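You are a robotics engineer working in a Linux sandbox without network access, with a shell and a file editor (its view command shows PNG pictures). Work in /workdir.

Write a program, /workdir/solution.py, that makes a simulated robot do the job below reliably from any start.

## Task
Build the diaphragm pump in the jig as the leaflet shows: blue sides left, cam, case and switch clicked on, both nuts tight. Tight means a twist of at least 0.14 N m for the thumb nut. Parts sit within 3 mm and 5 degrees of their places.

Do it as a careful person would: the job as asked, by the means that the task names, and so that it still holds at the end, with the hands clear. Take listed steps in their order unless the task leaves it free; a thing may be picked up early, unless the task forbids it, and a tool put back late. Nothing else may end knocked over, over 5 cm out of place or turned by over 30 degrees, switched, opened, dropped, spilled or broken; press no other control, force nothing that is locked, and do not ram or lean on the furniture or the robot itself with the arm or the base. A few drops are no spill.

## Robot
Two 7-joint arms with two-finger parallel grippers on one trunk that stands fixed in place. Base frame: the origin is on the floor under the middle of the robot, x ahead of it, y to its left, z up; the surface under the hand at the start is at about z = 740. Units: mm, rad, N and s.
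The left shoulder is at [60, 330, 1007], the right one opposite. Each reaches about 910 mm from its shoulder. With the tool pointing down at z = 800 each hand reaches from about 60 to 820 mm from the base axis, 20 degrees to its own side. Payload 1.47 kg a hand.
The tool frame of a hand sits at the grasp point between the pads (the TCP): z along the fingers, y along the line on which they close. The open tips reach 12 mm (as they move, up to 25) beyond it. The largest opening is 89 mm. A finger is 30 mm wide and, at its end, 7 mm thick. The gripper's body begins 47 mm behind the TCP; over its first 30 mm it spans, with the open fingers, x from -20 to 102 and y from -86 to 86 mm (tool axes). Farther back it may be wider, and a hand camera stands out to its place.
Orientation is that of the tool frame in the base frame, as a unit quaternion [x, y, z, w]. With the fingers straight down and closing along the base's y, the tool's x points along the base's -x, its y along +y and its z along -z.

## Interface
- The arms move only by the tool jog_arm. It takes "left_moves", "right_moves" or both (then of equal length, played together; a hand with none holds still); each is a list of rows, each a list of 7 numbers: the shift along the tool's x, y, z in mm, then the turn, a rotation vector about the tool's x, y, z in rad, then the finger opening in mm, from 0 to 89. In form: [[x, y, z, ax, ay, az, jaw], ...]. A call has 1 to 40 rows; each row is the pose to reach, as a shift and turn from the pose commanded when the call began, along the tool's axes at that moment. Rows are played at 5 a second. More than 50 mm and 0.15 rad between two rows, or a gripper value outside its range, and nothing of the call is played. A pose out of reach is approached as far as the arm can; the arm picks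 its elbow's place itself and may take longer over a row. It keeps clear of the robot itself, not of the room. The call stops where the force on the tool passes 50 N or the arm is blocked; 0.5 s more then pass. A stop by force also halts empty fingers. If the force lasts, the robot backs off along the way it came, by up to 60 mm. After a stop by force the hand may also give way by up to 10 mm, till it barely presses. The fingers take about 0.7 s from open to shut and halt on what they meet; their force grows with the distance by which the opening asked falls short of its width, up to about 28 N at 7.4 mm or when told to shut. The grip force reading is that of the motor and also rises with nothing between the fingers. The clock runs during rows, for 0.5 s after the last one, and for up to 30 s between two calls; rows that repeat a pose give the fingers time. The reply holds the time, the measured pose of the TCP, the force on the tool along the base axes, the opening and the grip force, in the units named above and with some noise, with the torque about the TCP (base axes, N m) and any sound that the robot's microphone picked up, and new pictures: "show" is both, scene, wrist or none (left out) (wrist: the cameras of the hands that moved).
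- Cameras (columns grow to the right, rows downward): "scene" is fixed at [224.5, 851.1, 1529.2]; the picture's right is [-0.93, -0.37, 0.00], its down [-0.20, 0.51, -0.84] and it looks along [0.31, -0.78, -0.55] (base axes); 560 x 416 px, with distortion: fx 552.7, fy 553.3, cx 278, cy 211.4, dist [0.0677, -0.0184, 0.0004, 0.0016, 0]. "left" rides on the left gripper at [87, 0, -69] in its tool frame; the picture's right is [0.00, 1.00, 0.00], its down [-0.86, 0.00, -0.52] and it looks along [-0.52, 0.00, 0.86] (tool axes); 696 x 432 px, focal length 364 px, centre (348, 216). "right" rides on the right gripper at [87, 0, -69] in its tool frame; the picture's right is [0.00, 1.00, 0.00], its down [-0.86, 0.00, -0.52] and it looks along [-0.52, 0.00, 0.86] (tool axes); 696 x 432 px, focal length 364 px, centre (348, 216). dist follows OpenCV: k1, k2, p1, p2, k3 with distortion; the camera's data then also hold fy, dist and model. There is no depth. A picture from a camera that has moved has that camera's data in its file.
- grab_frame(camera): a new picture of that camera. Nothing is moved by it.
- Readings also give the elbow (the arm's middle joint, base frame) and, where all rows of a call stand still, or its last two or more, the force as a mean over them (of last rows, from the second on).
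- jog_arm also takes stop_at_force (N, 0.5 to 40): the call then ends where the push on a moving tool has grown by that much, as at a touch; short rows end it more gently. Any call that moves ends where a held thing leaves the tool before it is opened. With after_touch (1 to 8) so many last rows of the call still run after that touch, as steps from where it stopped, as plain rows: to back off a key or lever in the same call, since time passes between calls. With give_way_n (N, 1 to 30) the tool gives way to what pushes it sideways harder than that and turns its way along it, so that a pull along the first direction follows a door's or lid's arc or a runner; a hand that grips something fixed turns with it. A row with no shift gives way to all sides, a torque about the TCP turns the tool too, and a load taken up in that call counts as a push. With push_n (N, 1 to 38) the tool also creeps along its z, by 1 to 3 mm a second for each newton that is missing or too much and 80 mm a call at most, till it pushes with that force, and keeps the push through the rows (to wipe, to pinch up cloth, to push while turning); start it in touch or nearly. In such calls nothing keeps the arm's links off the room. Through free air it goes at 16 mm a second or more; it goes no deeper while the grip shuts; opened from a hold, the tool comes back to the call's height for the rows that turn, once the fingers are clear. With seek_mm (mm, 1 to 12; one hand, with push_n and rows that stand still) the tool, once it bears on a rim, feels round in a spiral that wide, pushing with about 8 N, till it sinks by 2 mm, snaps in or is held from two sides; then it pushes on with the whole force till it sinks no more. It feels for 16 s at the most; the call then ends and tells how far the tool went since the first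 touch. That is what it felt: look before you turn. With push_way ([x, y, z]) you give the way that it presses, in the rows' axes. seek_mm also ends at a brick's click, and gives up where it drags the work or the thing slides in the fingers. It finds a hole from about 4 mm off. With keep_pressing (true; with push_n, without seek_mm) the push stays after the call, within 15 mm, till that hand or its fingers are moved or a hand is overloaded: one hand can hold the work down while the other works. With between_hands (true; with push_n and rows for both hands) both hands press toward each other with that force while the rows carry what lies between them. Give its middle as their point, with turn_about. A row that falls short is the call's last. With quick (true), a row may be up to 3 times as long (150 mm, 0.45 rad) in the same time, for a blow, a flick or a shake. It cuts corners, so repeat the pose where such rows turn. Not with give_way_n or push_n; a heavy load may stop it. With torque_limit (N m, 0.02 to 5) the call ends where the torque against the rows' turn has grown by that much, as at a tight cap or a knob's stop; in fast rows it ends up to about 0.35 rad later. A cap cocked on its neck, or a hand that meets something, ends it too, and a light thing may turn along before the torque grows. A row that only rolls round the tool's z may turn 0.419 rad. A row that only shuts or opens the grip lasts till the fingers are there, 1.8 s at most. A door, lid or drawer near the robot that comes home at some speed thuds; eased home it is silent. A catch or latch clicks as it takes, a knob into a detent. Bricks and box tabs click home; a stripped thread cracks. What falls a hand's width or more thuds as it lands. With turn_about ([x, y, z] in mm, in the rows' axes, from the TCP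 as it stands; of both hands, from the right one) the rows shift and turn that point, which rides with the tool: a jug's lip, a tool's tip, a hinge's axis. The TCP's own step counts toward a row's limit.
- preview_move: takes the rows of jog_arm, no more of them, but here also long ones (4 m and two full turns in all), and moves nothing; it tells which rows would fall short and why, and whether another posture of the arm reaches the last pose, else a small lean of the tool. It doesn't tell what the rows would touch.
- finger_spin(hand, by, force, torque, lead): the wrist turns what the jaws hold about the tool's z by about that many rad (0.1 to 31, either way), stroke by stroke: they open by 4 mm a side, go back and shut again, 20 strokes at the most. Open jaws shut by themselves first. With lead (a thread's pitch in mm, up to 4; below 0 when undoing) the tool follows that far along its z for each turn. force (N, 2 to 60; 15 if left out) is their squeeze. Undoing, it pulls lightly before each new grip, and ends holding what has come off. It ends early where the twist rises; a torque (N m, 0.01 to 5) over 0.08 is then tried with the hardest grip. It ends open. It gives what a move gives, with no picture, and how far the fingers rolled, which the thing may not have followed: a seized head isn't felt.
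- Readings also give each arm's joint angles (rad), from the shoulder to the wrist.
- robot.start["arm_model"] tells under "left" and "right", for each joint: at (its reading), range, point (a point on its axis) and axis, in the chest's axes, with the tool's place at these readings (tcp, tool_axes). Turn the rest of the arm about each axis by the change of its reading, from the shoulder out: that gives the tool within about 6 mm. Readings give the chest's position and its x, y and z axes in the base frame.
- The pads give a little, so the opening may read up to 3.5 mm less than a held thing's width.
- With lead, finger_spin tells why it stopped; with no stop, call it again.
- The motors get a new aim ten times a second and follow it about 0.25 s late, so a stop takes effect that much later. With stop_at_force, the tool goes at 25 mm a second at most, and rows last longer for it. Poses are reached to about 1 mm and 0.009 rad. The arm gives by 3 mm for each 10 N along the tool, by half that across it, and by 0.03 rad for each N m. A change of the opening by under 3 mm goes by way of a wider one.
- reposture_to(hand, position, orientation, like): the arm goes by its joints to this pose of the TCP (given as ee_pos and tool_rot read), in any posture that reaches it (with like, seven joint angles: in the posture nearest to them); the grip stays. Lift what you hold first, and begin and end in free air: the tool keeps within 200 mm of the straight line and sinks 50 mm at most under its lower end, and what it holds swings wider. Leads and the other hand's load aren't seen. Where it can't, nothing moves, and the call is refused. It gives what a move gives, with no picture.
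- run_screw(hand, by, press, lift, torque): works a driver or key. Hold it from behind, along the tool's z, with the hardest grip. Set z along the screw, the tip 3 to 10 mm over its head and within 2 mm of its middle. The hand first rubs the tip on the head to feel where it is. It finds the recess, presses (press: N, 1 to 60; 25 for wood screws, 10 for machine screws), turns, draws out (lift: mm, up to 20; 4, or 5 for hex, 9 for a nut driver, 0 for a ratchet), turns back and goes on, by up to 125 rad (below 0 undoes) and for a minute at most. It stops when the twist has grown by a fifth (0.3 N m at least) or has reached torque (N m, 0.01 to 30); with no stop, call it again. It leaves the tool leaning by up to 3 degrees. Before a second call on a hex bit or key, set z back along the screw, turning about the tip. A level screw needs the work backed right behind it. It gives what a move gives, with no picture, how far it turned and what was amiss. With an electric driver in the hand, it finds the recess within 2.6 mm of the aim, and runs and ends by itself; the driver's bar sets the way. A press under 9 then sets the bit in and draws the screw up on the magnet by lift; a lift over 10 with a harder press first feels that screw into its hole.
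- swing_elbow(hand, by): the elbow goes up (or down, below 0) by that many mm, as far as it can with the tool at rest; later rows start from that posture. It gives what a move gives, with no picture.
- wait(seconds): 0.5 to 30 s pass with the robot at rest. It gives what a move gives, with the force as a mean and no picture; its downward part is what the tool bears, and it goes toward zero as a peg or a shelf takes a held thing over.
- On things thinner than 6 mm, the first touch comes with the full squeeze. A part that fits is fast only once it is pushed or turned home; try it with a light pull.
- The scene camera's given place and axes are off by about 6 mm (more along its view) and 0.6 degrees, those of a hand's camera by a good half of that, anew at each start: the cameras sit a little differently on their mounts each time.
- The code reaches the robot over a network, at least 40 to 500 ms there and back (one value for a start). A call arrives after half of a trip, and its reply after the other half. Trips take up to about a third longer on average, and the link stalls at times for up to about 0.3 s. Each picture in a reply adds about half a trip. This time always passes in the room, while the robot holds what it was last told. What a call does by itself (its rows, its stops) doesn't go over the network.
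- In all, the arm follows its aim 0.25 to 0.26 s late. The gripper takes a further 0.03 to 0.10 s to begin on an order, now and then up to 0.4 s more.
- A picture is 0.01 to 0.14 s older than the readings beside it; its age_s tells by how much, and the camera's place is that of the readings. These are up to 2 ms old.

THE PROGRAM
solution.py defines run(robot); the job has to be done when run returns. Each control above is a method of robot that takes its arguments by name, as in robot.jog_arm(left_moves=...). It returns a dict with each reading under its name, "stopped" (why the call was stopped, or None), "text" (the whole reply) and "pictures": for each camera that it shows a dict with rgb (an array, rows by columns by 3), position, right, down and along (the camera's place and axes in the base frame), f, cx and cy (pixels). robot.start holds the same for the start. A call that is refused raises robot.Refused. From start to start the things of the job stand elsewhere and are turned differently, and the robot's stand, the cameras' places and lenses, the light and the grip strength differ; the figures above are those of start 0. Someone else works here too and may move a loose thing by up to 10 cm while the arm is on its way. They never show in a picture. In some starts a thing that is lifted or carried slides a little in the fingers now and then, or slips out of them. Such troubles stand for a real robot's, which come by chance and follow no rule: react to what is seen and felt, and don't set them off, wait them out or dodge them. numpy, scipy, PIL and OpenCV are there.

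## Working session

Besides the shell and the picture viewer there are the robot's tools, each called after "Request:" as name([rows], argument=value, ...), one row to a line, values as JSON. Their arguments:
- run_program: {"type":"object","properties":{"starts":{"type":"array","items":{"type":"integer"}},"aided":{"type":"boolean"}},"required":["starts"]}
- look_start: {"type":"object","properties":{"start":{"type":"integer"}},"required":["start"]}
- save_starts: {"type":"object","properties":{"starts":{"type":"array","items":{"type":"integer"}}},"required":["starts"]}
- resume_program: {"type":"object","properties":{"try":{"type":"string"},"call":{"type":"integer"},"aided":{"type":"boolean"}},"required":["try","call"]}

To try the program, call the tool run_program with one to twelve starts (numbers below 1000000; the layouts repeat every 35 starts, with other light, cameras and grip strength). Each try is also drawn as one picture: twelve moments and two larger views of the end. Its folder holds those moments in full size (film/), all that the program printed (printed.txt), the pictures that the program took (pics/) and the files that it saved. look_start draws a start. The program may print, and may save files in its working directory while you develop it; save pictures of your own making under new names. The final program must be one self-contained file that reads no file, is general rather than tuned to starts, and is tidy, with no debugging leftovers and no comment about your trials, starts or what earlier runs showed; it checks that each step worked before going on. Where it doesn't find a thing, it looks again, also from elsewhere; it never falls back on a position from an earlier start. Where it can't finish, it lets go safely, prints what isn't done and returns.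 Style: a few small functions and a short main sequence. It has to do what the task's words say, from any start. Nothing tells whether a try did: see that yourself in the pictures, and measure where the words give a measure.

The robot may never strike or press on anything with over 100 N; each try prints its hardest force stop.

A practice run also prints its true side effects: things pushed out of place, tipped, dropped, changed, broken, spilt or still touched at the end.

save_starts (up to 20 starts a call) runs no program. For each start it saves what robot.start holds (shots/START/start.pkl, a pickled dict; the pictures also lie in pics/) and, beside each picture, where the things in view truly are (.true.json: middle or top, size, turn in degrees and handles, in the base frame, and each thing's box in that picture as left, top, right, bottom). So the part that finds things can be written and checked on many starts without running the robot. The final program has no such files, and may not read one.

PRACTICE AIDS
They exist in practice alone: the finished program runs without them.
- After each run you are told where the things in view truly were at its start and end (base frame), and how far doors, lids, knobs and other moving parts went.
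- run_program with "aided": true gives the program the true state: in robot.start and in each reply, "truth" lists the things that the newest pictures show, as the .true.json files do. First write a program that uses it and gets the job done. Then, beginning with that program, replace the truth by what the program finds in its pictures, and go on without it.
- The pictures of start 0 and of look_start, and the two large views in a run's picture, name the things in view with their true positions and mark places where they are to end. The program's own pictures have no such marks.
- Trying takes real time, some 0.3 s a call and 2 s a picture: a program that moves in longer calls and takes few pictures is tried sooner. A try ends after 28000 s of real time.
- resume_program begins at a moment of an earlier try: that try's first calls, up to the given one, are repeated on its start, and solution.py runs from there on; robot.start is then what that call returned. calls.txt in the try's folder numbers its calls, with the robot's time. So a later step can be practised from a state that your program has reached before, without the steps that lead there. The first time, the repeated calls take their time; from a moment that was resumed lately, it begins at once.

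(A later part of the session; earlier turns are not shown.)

```bash
cd /workdir; cat src/a_model.py
```

```text
"""Builds the diaphragm pump in its jig, as the leaflet shows. Units: mm, rad, N.

A pose is a 4 x 4 matrix. A part's frame sits in the middle of its underside; in the built
pump all frames are parallel to the jig's, whose y axis points to the blue side.
"""
import re
from collections import Counter
from contextlib import suppress
from copy import copy
from dataclasses import dataclass, field, replace
from functools import cache, cached_property
from itertools import pairwise, product
from operator import itemgetter

import cv2
import numpy as np
from numpy.linalg import inv, norm, solve
from scipy.spatial.transform import Rotation

TABLE = 740.0
TURN = 2 * np.pi
QUARTER = TURN / 4
FLIP = np.diag([-1.0, 1.0, -1.0, 1.0])          # turns an upright frame into a tool that points down


class Trouble(Exception):
    """A step did not work out, but may be tried again."""


class Stuck(Exception):
    """The job can't be finished."""


# ---------------------------------------------------------------- geometry

def pose(x=0.0, y=0.0, z=0.0, yaw=0.0):
    return twist([x, y, z, 0, 0, yaw])


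def twist(step):
    """The pose given by a shift and a rotation vector."""
    matrix = np.eye(4)
    matrix[:3, :3] = cv2.Rodrigues(np.array(step[3:], float))[0]
    matrix[:3, 3] = step[:3]
    return matrix


def untwist(matrix):
    return np.r_[matrix[:3, 3], Rotation.from_matrix(matrix[:3, :3]).as_rotvec()]


def apply(matrix, points):
    points = np.asarray(points)
    return (points.reshape(-1, 3) @ matrix[:3, :3].T + matrix[:3, 3]).reshape(points.shape)


def yaw_of(matrix):
    return np.arctan2(-matrix[0, 1], matrix[1, 1])


def tilt_of(matrix):
    return np.arccos(min(1.0, abs(matrix[2, 2])))


def apart(one, other):
    """The level distance between two poses."""
    return norm(one[:2, 3] - other[:2, 3])


def flat(matrix):
    """The nearest pose that stands upright on the table."""
    return pose(*matrix[:2, 3], TABLE, yaw_of(matrix))


def raised(matrix, by):
    return pose(z=by) @ matrix


def grid(*axes):
    return np.stack(np.meshgrid(*axes, indexing="ij"), -1).reshape(-1, len(axes))


def ring(radius, z, centre=(0, 0), count=24):
    angles = (np.arange(count) + 0.5) * TURN / count
    return np.c_[centre[0] + radius * np.cos(angles), centre[1] + radius * np.sin(angles), np.full(count, z)]


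def oblong(half_x, half_y, z, corner=0.5, count=64):
    """The outline of a rectangle with round corners."""
    rays = ring(1, 0, count=count)[:, :2]
    half = np.array([half_x, half_y])
    points = rays / np.abs(rays / half).max(1, keepdims=True)
    core = np.clip(points, corner - half, half - corner)
    return np.c_[core + corner * (points - core) / norm(points - core, axis=1, keepdims=True), np.full(count, z)]


def flatted(radius, half, z, count=48):
    """The outline of a disc with two flats that face along x."""
    points = ring(radius, z, count=count)
    points[:, :2] *= np.minimum(1, half / np.abs(points[:, :1]))
    return points


def edges(*loops):
    """Pairs of a point and the direction of the outline there, without the sharp corners."""
    pairs = []
    for loop in loops:
        ahead, behind = np.roll(loop, -1, 0) - loop, loop - np.roll(loop, 1, 0)
        ahead, behind = (v / norm(v, axis=1, keepdims=True) for v in (ahead, behind))
        pairs.append(np.stack([loop, ahead + behind], 1)[(ahead * behind).sum(1) > 0.84])
    return np.concatenate(pairs)


def turned(colour, *profile, centre=(0, 0)):
    """The bands (colour, loop, next loop) of a round body; its profile (radius, z) runs out, up and in."""
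    return [(colour, ring(*one, centre), ring(*other, centre)) for one, other in pairwise(profile)]


def block(colour, top, low=0.0):
    """The bands of an upright block with this top rim."""
    bottom, middle = top * (1, 1, 0) + (0, 0, low), top.mean(0) * (1, 1, 0)
    loops = (bottom * (0, 0, 1) + middle, bottom, top, top * (0, 0, 1) + middle)
    return [(colour, one, other) for one, other in pairwise(loops)]


def tip_reach(opening):
    """How far the finger tips stand beyond the TCP."""
    return np.sqrt(55 ** 2 - (opening / 2 - 9) ** 2) - 29.7


def spots(z, *places):
    return np.array([(x, y, z) for x, y in places], float)


# ---------------------------------------------------------------- the parts

STUDS = ((-19, 19), (19, -19))
BLUE_POCKET, RED_POCKET = (0, 11), (0, -11)
FREE_CORNERS = ((19, 19), (-19, -19))


@dataclass(frozen=True)
class Grip:
    """A way to hold a part: the fingers close along its y axis turned by the angle."""
    angle: float
    width: float
    low: float                      # height of the finger tips over the part's underside
    aside: float = 0.0              # shift of the fingers along their own breadth

    def tool(self, lean=0.0):
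        """The tool's pose in the part's frame; a lean tips it over the fingers' lower corner."""
        corner = -15 * np.sign(lean)
        pivot = corner + np.clip(30 * lean, -10, 10)
        tipped = twist([pivot, 0, 0, 0, -lean, 0]) @ pose(-corner, 0, tip_reach(self.width))
        return pose(yaw=self.angle) @ pose(self.aside, 0, self.low) @ tipped @ FLIP


def both_ways(angles, width, low, aside=0.0):
    """Each grip with the camera on the one side and on the other."""
    return [Grip(angle + flip, width, low, aside * np.cos(flip)) for angle in angles for flip in (0, np.pi)]


@dataclass(eq=False)
class Kind:
    """What one sort of part looks like, and how it can be carried."""
    name: str
    symmetry: int                   # turns that look alike; 0 for a round part
    outline: np.ndarray             # the rim of its main top face
    waist: float                    # the height at which its widest stretch begins
    bands: list                     # its whole surface; the first band has the main colour
    marks: list                     # (colour, points) on its top; the first set looks alike at any turn
    edges: np.ndarray               # sharp lines, for the exact pose
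    grips: list = field(default_factory=list)

    @property
    def height(self):
        return self.outline[0, 2]

    @property
    def colour(self):
        return self.bands[0][0]

    @cached_property
    def points(self):
        return np.concatenate([loop for _, *loops in self.bands for loop in loops])

    @property
    def radius(self):
        return norm(self.points[:, :2], axis=1).max()

    @property
    def middle(self):
        return np.array([0, 0, (self.waist + self.height) / 2])

    @property
    def over(self):
        """Turns a pose of the part upside down where it is."""
        return raised(FLIP, self.height)

    @property
    def tipping(self):
        """The tilt at which it falls over."""
        reaches = norm(self.points[self.points[:, 2] == 0], axis=1)
        return np.arctan2(reaches[reaches > 1].min(), self.middle[2])

    @property
    def turns(self):
        count = self.symmetry or 32
        return [pose(yaw=TURN * k / count) for k in range(count)]

    @cached_property
    def skin(self):
        """Patches of the surface: their colours, places, and normals times areas. Markings count threefold."""
        patches = []
        for colour, one, other in self.bands:
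            rows = int(7 * norm(other - one, axis=1).max() / self.radius) + 1
            for share in (np.arange(rows) + 0.5) / rows:
                loop = one + share * (other - one)
                areas = np.cross(np.roll(loop, -1, 0) - np.roll(loop, 1, 0), other - one) / (2 * rows)
                patches += zip([colour] * len(loop), loop, areas * (1 if colour == self.colour else 3))
        return [np.array(column) for column in zip(*patches)]


def square(colour, height):
    return block(colour, oblong(26, 26, height, 5, 40))


def plate(name, symmetry, height, bands, marks, lines=(), grips=both_ways((0, QUARTER), 52, 3)):
    outline = oblong(26, 26, height, 5)
    holes = [ring(2.9, height, stud, 14) for stud in STUDS]
    return Kind(name, symmetry, outline, 0, bands, marks, edges(outline, *holes, *lines), grips)


def valve(name, colour):
    bands = (turned(colour, (0, 0), (7, 0), (7, 3.3)) + turned("black", (7, 3.3), (7, 4.7))
             + turned(colour, (7, 4.7), (7, 16), (4, 16)) + turned("black", (4, 16), (0, 16)))
    marks = [("dark", ring(1.8, 16, count=4)), (colour, ring(5.7, 14.5, count=12))]
    return Kind(name, 0, ring(7, 16), 0, bands, marks, edges(ring(4, 16)), [Grip(0, 14, 4)])


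def brass(name, radius, height, bore, *hub):
    bands = turned("brass", (0, 0), *hub, (radius, height), (0, height))
    marks = [("brass", ring(bore + 2, height, count=8)), ("brass", ring(radius - 2, height, count=12))]
    lines = edges(ring(radius, height, count=32), ring(bore, height, count=16))
    return Kind(name, 0, ring(radius, height), hub[-1][1], bands, marks, lines, [Grip(0, round(2 * radius), 2.5)])


JIG = Kind(
    "jig", 1, oblong(36, 58, 6), 0,
    block("light", oblong(36, 58, 6)) + block("light", oblong(30, 34, 30), 6) + block("light", oblong(31, 52, 10), 6)
    + block("blue", oblong(14, 10, 6.1) + (0, 46, 0), 6) + block("red", oblong(14, 10, 6.1) - (0, 46, 0), 6),
    [("light", ring(24, 30, count=12)), ("blue", oblong(10, 4, 6, count=8) + (0, 50, 0)),
     ("red", oblong(10, 4, 6, count=8) - (0, 50, 0)), ("light", oblong(27, 31, 30, count=24))],
    edges(oblong(30.1, 34.1, 30), oblong(36, 57.9, 6), flatted(18.4, 15.4, 30),
          oblong(14, 10, 6, count=40) + (0, 46, 0), oblong(14, 10, 6, count=40) - (0, 46, 0)))
MOTOR = Kind(
    "motor", 2, flatted(18, 15, 50), 0,
    block("light", flatted(18, 15, 50, 32)) + [("black", flatted(18, 15, 2.5, 32), flatted(18, 15, 7.5, 32))]
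    + turned("light", (6.5, 50), (6.5, 53), (2, 53), (2, 64)),
    [("light", ring(10, 50, count=8)), ("light", flatted(16, 13, 50, 24))],
    edges(flatted(18, 15, 48.7), flatted(16.8, 13.9, 50), ring(6.4, 50), ring(6.5, 52.9), ring(1.3, 63.6, count=12)),
    both_ways([QUARTER], 30, 30) + both_ways([0], 36, 30))
CAM = brass("cam", 8, 11, 1.9, (8, 0))          # it looks the same upside down, but then it does not click
CASE = Kind(
    "crank case", 2, oblong(26, 26, 20.3, 5), 0,
    square("dark", 20.3) + [band for stud in STUDS for band in turned("light", (2.5, 20.3), (2.5, 71), centre=stud)],
    [("dark", ring(22, 20, count=12)),
     *(("light", np.array([(*stud, z) for z in (32, 42, 52, 62)])) for stud in STUDS),
     ("dark", oblong(24, 24, 20, 5, 24))],
    edges(oblong(26, 26, 20.3, 5), ring(19.8, 20.3, count=32)), both_ways((0, QUARTER), 52, 9))
WOBBLE = Kind(
    "wobble plate", 0, ring(17, 17), 8,
    turned("orange", (0, 0), (12, 0), (12, 5), (17, 8), (17, 17), (0, 17)) + turned("light", (13, 17), (9, 17)),
    [("orange", ring(4, 17, count=6)), ("orange", ring(15, 17, count=16))],
    edges(ring(17, 16, count=48)), [Grip(0, 34, 7)])
HOLDER = plate(
    "diaphragm holder", 2, 14, square("light", 14) + turned("dark", (20, 14), (0, 14)),
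    [("dark", ring(17.5, 14, count=12)), ("light", oblong(23.5, 23.5, 14, 2, 24)),
     ("light", spots(14, *FREE_CORNERS))], [ring(20.2, 14, count=40)])
VALVE_PLATE = plate(
    "valve plate", 1, 12,
    square("light", 12) + turned("blue", (10, 12), (7, 12), centre=BLUE_POCKET)
    + turned("red", (10, 12), (7, 12), centre=RED_POCKET),
    [("light", ring(23.5, 12, count=12)), ("blue", ring(8.6, 12, BLUE_POCKET, 8)),
     ("red", ring(8.6, 12, RED_POCKET, 8)), ("light", oblong(23.5, 23.5, 12, 2, 24))],
    [ring(10, 12, pocket) for pocket in (BLUE_POCKET, RED_POCKET)])
BLUE_VALVE = valve("blue inlet valve", "blue")
RED_VALVE = valve("red outlet valve", "red")
HEAD = plate(
    "pump head", 1, 16,
    square("dark", 16) + turned("dark", (5, 16), (5, 23), (0, 23))
    + block("blue", oblong(6, 8.5, 14, count=12) + (0, 34.5, 0), 2)
    + block("red", oblong(6, 8.5, 14, count=12) - (0, 34.5, 0), 2),
    [("dark", ring(14, 16, count=12)), ("blue", spots(11, (0, 36), (0, 39), (0, 41))),
     ("red", spots(11, (0, -36), (0, -39), (0, -41))), ("dark", oblong(24, 24, 16, 5, 24))],
    grips=both_ways([QUARTER], 52, 3) + both_ways((0, np.pi), 52, 3, 25))
NUT = brass("thumb nut", 10.8, 14, 2.7, (5.5, 0), (5.5, 4), (10.8, 4))
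SWITCH = Kind(
    "pressure switch", 0, ring(11, 22), 0,
    turned("green", (0, 0), (11, 0), (11, 22), (7, 27), (3.5, 27)) + turned("light", (3.5, 27), (0, 27)),
    [("light", ring(1.5, 26.5, count=4)), ("green", ring(6.5, 26, count=12))],
    edges(ring(3.5, 26.6)), [Grip(0, 22, 6)])


@dataclass(eq=False)
class Step:
    """One picture of the leaflet: a part, its seat in the jig's frame and the grips that fit there."""
    kind: Kind
    seat: np.ndarray
    entry: float                    # how far over its seat the part first meets the pump
    grips: list
    clicks: bool = False

    @property
    def proud(self):
        """How far over its seat the part may come to rest before it is fastened."""
        return 6.5 if self.kind is NUT else 3.5 if self.clicks else 1.5


ANY_ANGLE = np.arange(4) * QUARTER / 2
CORNER_GRIPS = both_ways([-QUARTER / 2], 69, 3)
STEPS = [
    Step(MOTOR, pose(z=6), 24, MOTOR.grips[:2]),
    Step(CAM, pose(z=59), 11, both_ways(ANY_ANGLE, 16, 2.5), clicks=True),
    Step(CASE, pose(z=50), 20, CASE.grips, clicks=True),
    Step(WOBBLE, pose(z=64), 7, both_ways([-QUARTER / 2], 34, 9.5)),
    Step(HOLDER, pose(z=70), 51, HOLDER.grips),
    Step(VALVE_PLATE, pose(z=84), 37, VALVE_PLATE.grips),
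    Step(BLUE_VALVE, pose(*BLUE_POCKET, 90), 6, both_ways([0.7], 14, 8.8, 11)),
    Step(RED_VALVE, pose(*RED_POCKET, 90), 6, both_ways([0.7], 14, 8.8, -11)),
    Step(HEAD, pose(z=96), 25, HEAD.grips[:2]),
    *(Step(NUT, pose(*stud, 112), 9, both_ways(ANY_ANGLE, 22, 7)) for stud in STUDS),
    Step(SWITCH, pose(z=112), 7, both_ways([-QUARTER / 2], 22, 6), clicks=True),
]
```

```bash
cd /workdir; cat src/b_see.py src/c_hand.py
```

```text
# ---------------------------------------------------------------- seeing

# Each colour as (brightness, red over green, blue over green), in logs, against the green mat.
COLOURS = {
    "mat": [(0, 0, 0), (-0.6, 0.02, 0.02), (0.35, 0.08, 0.05)],
    "light": [(0.65, 0.31, 0.17), (1.0, 0.31, 0.15)],
    "dark": [(-0.15, 0.32, 0.17), (-0.7, 0.3, 0.17)],
    "red": [(0, 1.1, 0.07), (0.4, 0.85, 0.15)],
    "blue": [(0.1, -0.1, 0.65), (0.5, 0.05, 0.5)],
    "orange": [(0.55, 0.74, -0.45)],
    "brass": [(0.2, 0.55, -0.7), (0.7, 0.45, -0.3)],
    "green": [(0.35, -0.18, -0.22)],
}


def disc(radius):
    return cv2.getStructuringElement(cv2.MORPH_ELLIPSE, (2 * radius + 1,) * 2)


def colour_shares(rgb):
    """For each colour, a map of how surely each pixel has it."""
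    logs = np.log(cv2.GaussianBlur(rgb.astype(np.float32), (0, 0), 0.6) + 8)
    tone = np.dstack([logs.mean(2), logs[..., 0] - logs[..., 1], logs[..., 2] - logs[..., 1]])
    greenish = (tone[..., 1] < -0.15) & (tone[..., 2] < 0.08)
    if greenish.any():
        tone -= np.median(tone[greenish], axis=0)
    gaps = np.array([np.min([((tone - np.float32(sample)) ** 2) @ np.float32([0.12, 1, 1]) for sample in samples], 0)
                     for samples in COLOURS.values()])
    shares = np.exp((gaps.min(0) - gaps) / 0.02)
    return dict(zip(COLOURS, np.float16(shares / shares.sum(0))))


class View:
    """A hand camera's picture, with the pose that the tool had."""

    def __init__(self, picture, tool, mount, opening):
        self.rgb = picture["rgb"]
        self.focal, self.centre = picture["f"], np.array([picture["cx"], picture["cy"]]) - 0.5
        self.tool, self.mount = tool, mount
        self.clear = np.ones(self.rgb.shape[:2], np.uint8)
        self.colours = colour_shares(self.rgb)
        fingers = [grid((-16, 16), side * (opening / 2 + np.array([-1, outer])), (-60, tip_reach(opening) - short))
                   for side in (-1, 1) for outer, short in ((9, -0.5), (30, 38))]
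        self.hide(apply(tool, fingers))

    @property
    def eye(self):
        return (self.tool @ self.mount)[:3, 3]

    def project(self, points, mount=None):
        seen = apply(inv(self.tool @ (self.mount if mount is None else mount)), points)
        return seen[..., :2] / np.maximum(seen[..., 2:], 1) * self.focal + self.centre

    def hull(self, points):
        return cv2.convexHull(np.int32(self.project(points)))

    def hide(self, bodies):
        """Leaves out the parts of the picture that some bodies cover."""
        self.clear = self.clear.copy()
        for points in bodies:
            cv2.fillConvexPoly(self.clear, self.hull(points), 0)
        self.colours = {colour: share * self.clear for colour, share in self.colours.items()}
        return self

    def sample(self, layer, points):
        """A map's values at points of the room; nought outside the picture."""
        column, row = np.moveaxis(np.rint(self.project(points)).astype(int), -1, 0)
        inside = (row >= 0) & (row < layer.shape[0]) & (column >= 0) & (column < layer.shape[1])
        return np.float32(layer[row * inside, column * inside] * inside)


def laid_out(points, places):
    """The points of a part for each of many places (x, y, yaw)."""
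    cos, sin = np.cos(places[:, 2:]), np.sin(places[:, 2:])
    x, y = points[:, 0], points[:, 1]
    return np.stack([places[:, :1] + cos * x - sin * y, places[:, 1:2] + sin * x + cos * y,
                     np.broadcast_to(points[:, 2] + TABLE, (len(places), len(points)))], -1)


def likeness(view, kind, places):
    """How well the colours fit the part at each place, from 0 to 1."""
    score = np.ones(len(places))
    for colour, points in kind.marks:
        live = score > 0.06
        score[live] *= view.sample(view.colours[colour], laid_out(points, places[live])).mean(1)
    live = score > 0.06
    rim = kind.outline[::2] * (1, 1, 0)
    around = laid_out(rim * (1 + 2.5 / norm(rim, axis=1, keepdims=True)), places[live])
    outward = around[..., :2] - places[live, None, :2]
    around[..., 2] += kind.height * ((outward * (view.eye[:2] - around[..., :2])).sum(-1) < 0)
    score[live] *= view.sample(view.clear - view.colours[kind.marks[-1][0]], around).mean(1) ** 2
    return score * live


def detect(view, kind, places, count=1):
    """The best few (likeness, pose) of a part that stands on the table at one of the places (x, y)."""
    places = np.c_[places, np.zeros(len(places))]
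    colour, points = kind.marks[0]
    for probes, least in ((points[:1], 0.05), (points[::3], 0.2), (points, 0.45)):
        places = places[view.sample(view.colours[colour], laid_out(probes, places)).mean(1) > least]
    beyond = ring(kind.radius + 6, kind.height, count=12)
    places = places[view.sample(view.colours[colour], laid_out(beyond, places)).mean(1) < 0.55]
    yaws = np.arange(0, TURN / kind.symmetry, 0.1) if kind.symmetry else [0.0]
    scores = np.array([likeness(view, kind, places + (0, 0, yaw)) for yaw in yaws])
    places[:, 2], scores = np.take(yaws, scores.argmax(0)), scores.max(0)
    shifts = np.linspace(-2, 2, 7)
    fine = grid(shifts, shifts, np.linspace(-0.1, 0.1, 9) if kind.symmetry else [0])
    found = []
    while len(found) < count and scores.any():
        best = places[scores.argmax()]
        near = likeness(view, kind, best + fine)
        x, y, yaw = np.average(best + fine, 0, (near / near.max()) ** 20)
        found.append((near.max(), pose(x, y, TABLE, yaw)))
        scores[norm(places[:, :2] - best[:2], axis=1) < kind.radius] = 0
    return found


def trace(view, mount, lines, reach):
    """Looks across each expected edge for the real one: its pixels, normals and whether it showed."""
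    pixels = view.project(lines[:, 0], mount)
    along = view.project(lines[:, 0] + 0.01 * lines[:, 1], mount) - pixels
    along /= norm(along, axis=1, keepdims=True) + 1e-12
    across = along[:, ::-1] * (1, -1)
    steps = np.arange(-reach - 1, reach + 1.01, 0.25)
    cuts = [np.float32(pixels[:, None] + across[:, None] * steps[:, None] + along[:, None] * by) for by in (-1, 0, 1)]
    profile = np.mean([cv2.remap(np.float32(view.rgb), cut, None, cv2.INTER_CUBIC) for cut in cuts], 0)
    slope, steps = norm(profile[:, 6:] - profile[:, :-6], axis=2), steps[3:-3]
    peak = (slope * np.exp(-0.5 * (steps / reach) ** 2))[:, 1:-1].argmax(1) + 1
    before, top, after = (slope[np.arange(len(peak)), peak + by] for by in (-1, 0, 1))
    offset = steps[peak] + 0.25 * np.clip(0.5 * (after - before) / np.maximum(2 * top - before - after, 1e-6), -1, 1)
    clear = cv2.remap(view.clear, cuts[1], None, cv2.INTER_NEAREST).all(1)
    showed = (top > 4 + 0.08 * profile.mean((1, 2))) & (top >= np.maximum(before, after))
    return pixels + across * offset[:, None], across, clear & showed, clear


def fit(views, lines, guess, spread, mount_spread=None, reaches=(4, 3, 2, 1.5)):
    """Moves a guessed pose (and the camera's mount, if asked) till the edges lie on the pictures'.

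    The spreads tell how far off each of the six coordinates may be. Returns the pose, the mount
    and the share of the unhidden edges that were met.
    """
    scale = np.r_[spread, () if mount_spread is None else mount_spread]

    def state(values):
        moved = values * scale
        part = guess @ twist(moved[:6])
        mount = views[0].mount if mount_spread is None else views[0].mount @ twist(moved[6:])
        return part, mount

    def misses(values):
        part, mount = state(values)
        points = apply(part, lines[:, 0])
        return np.concatenate([((view.project(points, mount) - pixels) * across).sum(1)[showed]
                               for view, (pixels, across, showed, _) in zip(views, traces)])

    values, units = np.zeros(len(scale)), np.eye(len(scale))
    for reach in np.repeat(reaches, 2):
        part, mount = state(values)
        placed = np.stack([apply(part, lines[:, 0]), lines[:, 1] @ part[:3, :3].T], 1)
        traces = [trace(view, mount, placed, reach) for view in views]
        miss, step = misses(values), 0 * values
        slopes = np.array([misses(values + 0.01 * unit) - miss for unit in units]) / 0.01
        for _ in range(12):
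            weighted = slopes / (1 + (4 * (miss + step @ slopes) / reach) ** 2)
            step = -solve(weighted @ slopes.T + units / 4, weighted @ miss + values / 4)
        values = values + step
    met = (np.abs(misses(values)) < 0.8).sum() / max(8, sum(clear.sum() for *_, clear in traces))
    return (*state(values), met)


def best_fit(views, lines, guess, spread, mount_spread=None, reaches=(4, 3, 2, 1.5)):
    """Like fit, but begun at and around the guess, since a fit may cling to the wrong edges."""
    shifts = np.r_[np.zeros((1, 3)), ring(spread[0], 0, count=6)]
    fits = [fit(views, lines, guess @ pose(*shift), spread, mount_spread, reaches) for shift in shifts]
    return max(fits, key=itemgetter(2))


def doubt(kind, shift, height, tilt):
    """The spread of a part's guessed pose, for fit."""
    return [shift, shift, height, tilt, tilt, 0.05 if kind.symmetry else 1e-6]


def bareness(views, kind, place):
    """How much bare mat the pictures show where a part should be."""
    top = apply(place, ring(0.6 * kind.radius, kind.height))
    return max(view.sample(view.colours["mat"], top).mean() for view in views)


def find(views, kind, places):
    """The pose at which both the colours and the edges show a part standing on the table, or None."""
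    best, found = 0.2, None
    for view in views:
        for alike, guess in detect(view, kind, places, 2):
            if alike > max(best, 0.35) and bareness(views, kind, guess) < 0.5:
                place, _, met = fit([view], kind.edges, guess, doubt(kind, 1.5, 0.1, 0.001), reaches=(3, 2, 1.5))
                if alike * met > best:
                    best, found = alike * met, flat(place)
    return found


def evidence(view, kind, things):
    """For each colour of a part, a map of where it shows with no known thing to explain it; mat counts against."""
    shares = {colour: np.float32(share) for colour, share in view.colours.items()}
    brightness = np.log(view.rgb.max(2) + np.float32(8))
    shares["black"] = np.clip(cv2.morphologyEx(brightness, cv2.MORPH_BLACKHAT, disc(14)) / 0.7, 0, 1) * view.clear
    shares["orange"] = shares["brass"] = shares["orange"] + shares["brass"]
    for other, place in things:
        for colour, *loops in other.bands:
            cv2.fillConvexPoly(shares[colour], view.hull(apply(place, np.concatenate(loops))), 0)
    mat = cv2.dilate(shares["mat"], disc(1))
    main = shares[kind.colour] * (1 - mat)
    return {colour: shares[colour] * (1 - mat) - main / 4 for colour, *_ in kind.bands} | {kind.colour: main - mat}


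def cover(views, maps, kind, turns, shifts):
    """For each of many poses: the evidence under the part's surface, and the share of its main colour that shows."""
    colours, points, areas = kind.skin
    points, areas = points @ turns.transpose(0, 2, 1) + shifts[:, None], areas @ turns.transpose(0, 2, 1)
    gains = dict.fromkeys(maps[0], 0)
    main_area = 0
    for view, layers in zip(views, maps):
        sight = view.eye - shifts
        seen = np.maximum(0, areas @ (sight / norm(sight, axis=1, keepdims=True))[..., None])[..., 0]
        main_area += seen[:, colours == kind.colour].sum(1)
        for colour, layer in layers.items():
            gains[colour] += (seen[:, colours == colour] * view.sample(layer, points[:, colours == colour])).sum(1)
    return sum(gains.values()) / len(views), gains[kind.colour] / main_area


def attitude(views, maps, kind, foot, propped=False):
    """The likeliest pose of a part that lies anyhow at a spot, and the share of its main colour that shows there.

    The part is taken to rest on a level face, unless it may be propped on other things at any height and slant.
    """
    random, sway = np.random.default_rng(0), 0.7 if propped else 0.15

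    def climb(turns, middles, schedule):
        for size, brood, count in schedule:
            parents = np.repeat(np.arange(len(turns)), brood)
            wide = size * (np.arange(len(parents)) % brood > 0)[:, None]
            outer = Rotation.from_rotvec(random.normal(0, wide * (sway, sway, 1)))
            inner = Rotation.from_rotvec(random.normal(0, wide * (0, 0, 0.5)))
            turns = outer * turns[parents] * inner
            middles = middles[parents] + random.normal(0, wide * kind.radius * (0.8, 0.8, 0.8))
            axes = turns.as_matrix()
            depths = -(axes[:, 2] @ (kind.points - kind.middle).T).min(1)
            middles[:, 2] = np.maximum(middles[:, 2], TABLE + depths) if propped else foot[2] + depths
            shifts = middles - axes @ kind.middle
            score, share = cover(views, maps, kind, axes, shifts)
            slant = 0 if propped else np.abs(axes[:, 2, 2]) * norm(axes[:, :2, 2], axis=1)
            score -= kind.radius ** 2 * (slant - 0.03 * axes[:, 2, 2])
            keep = score.reshape(-1, brood).argmax(1) + np.arange(0, len(parents), brood)
            keep = keep[np.argsort(-score[keep])[:count]]
            turns, middles = turns[keep], middles[keep]
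        return turns, middles, twist([*shifts[keep[0]], *turns[0].as_rotvec()]), share[keep[0]]

    starts = grid(np.arange(24) / 24, (0, 1 / 18, 1 / 4, 1 / 3, 1 / 2), np.arange(4 if kind.symmetry else 1) / 8)
    middles = np.tile(foot + (0, 0, kind.radius / 2), (len(starts), 1))
    turns, middles, *_ = climb(Rotation.from_euler("ZYZ", starts * TURN), middles,
                               [(0.3, 4, 160), (0.25, 6, 80), (0.2, 8, 40), (0.15, 10, 20), (0.1, 12, 4)])
    flips = Rotation.from_euler("YZ", grid((0, 1 / 2), np.arange(4) / 4) * TURN)
    return climb(Rotation.concatenate([turn * flips for turn in turns]), np.repeat(middles, len(flips), 0),
                 [(size, 10, 32) for size in np.geomspace(0.15, 0.02, 9)])[2:]


def slide(before, after, outline):
    """By how many rows a held part has moved between two pictures, and how alike it looks there."""
    mask = np.zeros_like(before.clear)
    cv2.fillConvexPoly(mask, before.hull(outline), 1)
    rows, columns = np.nonzero((cv2.dilate(mask, np.ones((5, 5))) & before.clear)[:-25])
    logs = [np.log(cv2.GaussianBlur(np.float32(view.rgb), (0, 0), 0.8) + 20) for view in (before, after)]
    first, second = (np.tanh(norm(cv2.Sobel(picture, -1, 0, 1), axis=2) / 0.8) for picture in logs)
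    scores = [np.corrcoef(first[rows, columns], second[rows + by, columns])[0, 1] for by in range(-25, 26)]
    return np.argmax(scores) - 25, max(scores)


# ---------------------------------------------------------------- the hands

WRIST_BACK, WRIST_ASIDE, ARM_REACH = 246.8, 76.0, 645.0
MOST_SLACK = 440.0                              # with more of its length left over the arm folds up
MOST_ACROSS = 150.0                             # farther over the middle it would meet the other hand at rest
ROLL_RANGE = (0.1, TURN - 1.2)                  # the wrist's free turn, from the arm's heading
ELBOW_OUT = [-1.2, 0.8, 1.5, 2.1, -0.8, 1.1, -2.4]


class Hand:
    """One arm with its gripper and camera."""

    def __init__(self, robot, side, sounds):
        self.robot, self.side, self.sign = robot, side, 1 if side == "left" else -1
        start = robot.start
        self.shoulder = np.add(start["chest position"], start["arm_model"][side]["point"][0])
        self.sounds = sounds                            # how often each was heard; both hands add to it
        self.snags = []                                 # poses on the way to which the fingers met something
        self.note(start)
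        self.aim, self.opening = self.tool, 89.0
        self.given_mount = inv(self.tool) @ self.camera_of(start["pictures"][side])
        self.mount = self.given_mount

    @staticmethod
    def camera_of(picture):
        camera = pose(*picture["position"])
        camera[:3, :3] = Rotation.from_matrix(np.c_[picture["right"], picture["down"], picture["along"]]).as_matrix()
        return camera

    def note(self, reply):
        self.reply, self.width = reply, reply[self.side + "_width"]
        self.tool = pose(*reply[self.side + "_ee_pos"])
        self.tool[:3, :3] = Rotation.from_quat(reply[self.side + "_tool_rot"]).as_matrix()
        self.sounds.update(re.findall(r"\w+", str(reply.get("heard"))))

    def heading(self, place):
        return np.arctan2(place[1] - self.shoulder[1], place[0] - self.shoulder[0])

    def roll(self, tool):
        """The wrist's turn for a tool pose; 0 has the camera on the shoulder's side."""
        return (self.sign * (yaw_of(tool) - self.heading(tool[:2, 3])) + 0.6) % TURN - 0.6

    def upright(self, place, roll):
        return pose(*place, self.heading(place) + self.sign * roll) @ FLIP

    def leaned(self, tool, lean, pivot=None):
        """The pose with the fingers leaning away from the shoulder."""
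        heading, pivot = self.heading(tool[:2, 3]), tool[:3, 3] if pivot is None else pivot
        return twist([*pivot, lean * np.sin(heading), -lean * np.cos(heading), 0]) @ pose(*-pivot) @ tool

    def slack(self, tool):
        """How much of the arm's length is left over at a pose."""
        to_wrist = apply(inv(tool), self.shoulder) + (0, 0, WRIST_BACK)
        return ARM_REACH - np.hypot(to_wrist[2], norm(to_wrist[:2]) - WRIST_ASIDE)

    def strain(self, tool):
        """How awkward a pose is for the arm; infinite if it can't be taken."""
        roll, slack, camera_height = self.roll(tool), self.slack(tool), apply(tool, (104, 0, -47))[2]
        if not (ROLL_RANGE[0] < roll < ROLL_RANGE[1] and 4 < slack < MOST_SLACK):
            return np.inf
        if camera_height < TABLE + 15 or -self.sign * tool[1, 3] > MOST_ACROSS:
            return np.inf
        wariness = sum(5 * np.exp(-norm((tool - snag) * (1, 1, 1, 0.05)) ** 2) for snag in self.snags)
        return 0.2 * abs(roll - 1.5) + 20 / slack + 20 / (MOST_SLACK - slack) + 5 * tilt_of(tool) + wariness

    def within_reach(self, tool):
        """The pose, leaned as little as the arm's length allows."""
        for lean in np.arange(0, 0.8, 0.01):
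            if self.slack(self.leaned(tool, lean)) > 3:
                break
        return self.leaned(tool, lean)

    def play(self, poses, opening=None, **options):
        """Moves through the poses, a row each; tells why it stopped, or None."""
        self.opening = self.opening if opening is None else float(np.clip(opening, 0, 89))
        for first in range(0, len(poses), 40):
            part = poses[first:first + 40]
            rows = [[*untwist(inv(self.aim) @ goal).tolist(), self.opening] for goal in part]
            self.note(self.robot.jog_arm(**{self.side + "_moves": rows}, **options))
            error = untwist(inv(part[-1]) @ self.tool)
            lost = self.reply["stopped"] or "push_n" in options or norm(error[:3]) > 4 or norm(error[3:]) > 0.03
            self.aim = self.tool if lost else part[-1] @ twist(0.3 * error)
            if self.reply["stopped"]:
                break
        return self.reply["stopped"]

    def line(self, goal, step=25.0):
        """Poses on the straight way from here to the goal."""
        change = untwist(inv(self.aim) @ goal)
        count = int(max(norm(change[:3]) / step, norm(change[3:]) / 0.1)) + 1
        return [self.aim @ twist(change * (k + 1) / count) for k in range(count)]

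    def way(self, goal, height):
        """Poses that rise to the height, cross over with the wrist in its range, and sink to the goal."""
        ends = [self.aim, goal]
        places, rolls = np.array([end[:3, 3] for end in ends]), [self.roll(end) for end in ends]
        tilts = [untwist(end @ inv(self.upright(end[:3, 3], roll)))[3:] for end, roll in zip(ends, rolls)]
        across = max(apart(*ends), 300 * abs(rolls[1] - rolls[0]), 400 * norm(tilts[1] - tilts[0]))
        height = max(height, *places[:, 2])
        poses = []
        for (s0, z0), (s1, z1) in pairwise([(0, places[0, 2]), (0, height), (1, height), (1, places[1, 2])]):
            rows = max(abs(z1 - z0), (s1 - s0) * across) / 28
            for share in (1 - np.cos(np.linspace(0, np.pi, int(rows + 1.9))[1:])) / 2:
                s = s0 + share * (s1 - s0)
                place = np.r_[(places[0] + s * (places[1] - places[0]))[:2], z0 + share * (z1 - z0)]
                tool = self.upright(place, rolls[0] + s * (rolls[1] - rolls[0]))
                tool[:3, :3] = twist([0, 0, 0, *(tilts[0] + s * (tilts[1] - tilts[0]))])[:3, :3] @ tool[:3, :3]
                poses.append(self.within_reach(tool))
        return poses + [goal]

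    def travel(self, goal, height=0.0, opening=None):
        poses = self.way(goal, height)
        steps = []
        for before, after in zip([self.aim] + poses, poses):
            change = untwist(inv(before) @ after)
            count = int(max(norm(change[:3]) / 48, norm(change[3:]) / 0.14)) + 1
            steps += [before @ twist(change * (k + 1) / count) for k in range(count)]
        if self.play(steps + [goal], opening):
            raise Trouble(f"a move was {self.reply['stopped']}")
        self.settle(goal, 3)

    def settle(self, goal, within=0.5):
        """Corrects what is left between the tool and the goal."""
        for _ in range(4):
            error = untwist(inv(goal) @ self.tool)
            if norm(error[:3]) < within and norm(error[3:]) < 0.02 * within:
                return
            self.aim = self.tool
            self.play(self.line(goal, 10) + [goal])
        if norm(error[:3]) > 5 or norm(error[3:]) > 0.06:
            raise Trouble(f"the {self.side} hand did not get where it was going")

    def lower(self, goal, force):
        """Goes to the goal slowly; tells whether something held it up well before."""
        stopped = self.play(self.line(goal, 4) + [goal], stop_at_force=force)
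        return self.tool[2, 3] > goal[2, 3] + (1.5 if stopped else 3)

    def rise(self, by):
        self.play(self.line(self.within_reach(raised(self.aim, by)), 12))

    def set_opening(self, opening):
        self.play([self.aim] * 4, opening)

    def holds(self, width=None):
        """Whether the fingers squeeze something, of this width if one is given."""
        squeezing = self.reply[self.side + "_grasp_force"] > 10 and self.width > self.opening + 2
        return squeezing and (width is None or abs(self.width - width) < 3 + 0.12 * width)

    def look(self):
        self.note(self.robot.wait(seconds=0.5))
        picture = self.robot.grab_frame(camera=self.side)["pictures"][self.side]
        tool = self.tool.copy()
        tool[:3, :3] = (self.camera_of(picture) @ inv(self.given_mount))[:3, :3]
        return View(picture, tool, self.mount, self.width)

    def facing(self, target, distance, roll, lean=0.0):
        """The pose from which the camera looks at the target."""
        for extra in sorted(np.arange(-0.6, 0.8, 0.02), key=abs):
            tool = self.leaned(self.upright(target, roll), lean + extra)
            tool[:3, 3] += target - apply(tool @ self.mount, (0, 0, distance))
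            if 3 < self.slack(tool) < MOST_SLACK - 60:
                break
        return tool

    @property
    def rest(self):
        return pose(380, 390 * self.sign, 960, self.sign * 0.5) @ FLIP

    @property
    def twisted(self):
        """Whether the arm has left the posture with the elbow out."""
        joints = self.reply[self.side + "_joint angles"]
        return not (0.7 < joints[2] < 2.4 and -2.95 < joints[4] < -0.3 and joints[5] > 0.3)

    def unfold(self):
        """Goes to the resting place with the elbow out, from where the whole table is reached."""
        if self.tool[2, 3] < self.rest[2, 3]:
            self.rise(self.rest[2, 3] - self.tool[2, 3])
        place, turn = self.rest[:3, 3].tolist(), Rotation.from_matrix(self.rest[:3, :3]).as_quat().tolist()
        for _ in range(2):
            with suppress(self.robot.Refused):
                self.note(self.robot.reposture_to(hand=self.side, position=place, orientation=turn, like=ELBOW_OUT))
                self.aim = self.tool
                return
            self.travel(self.rest)
```

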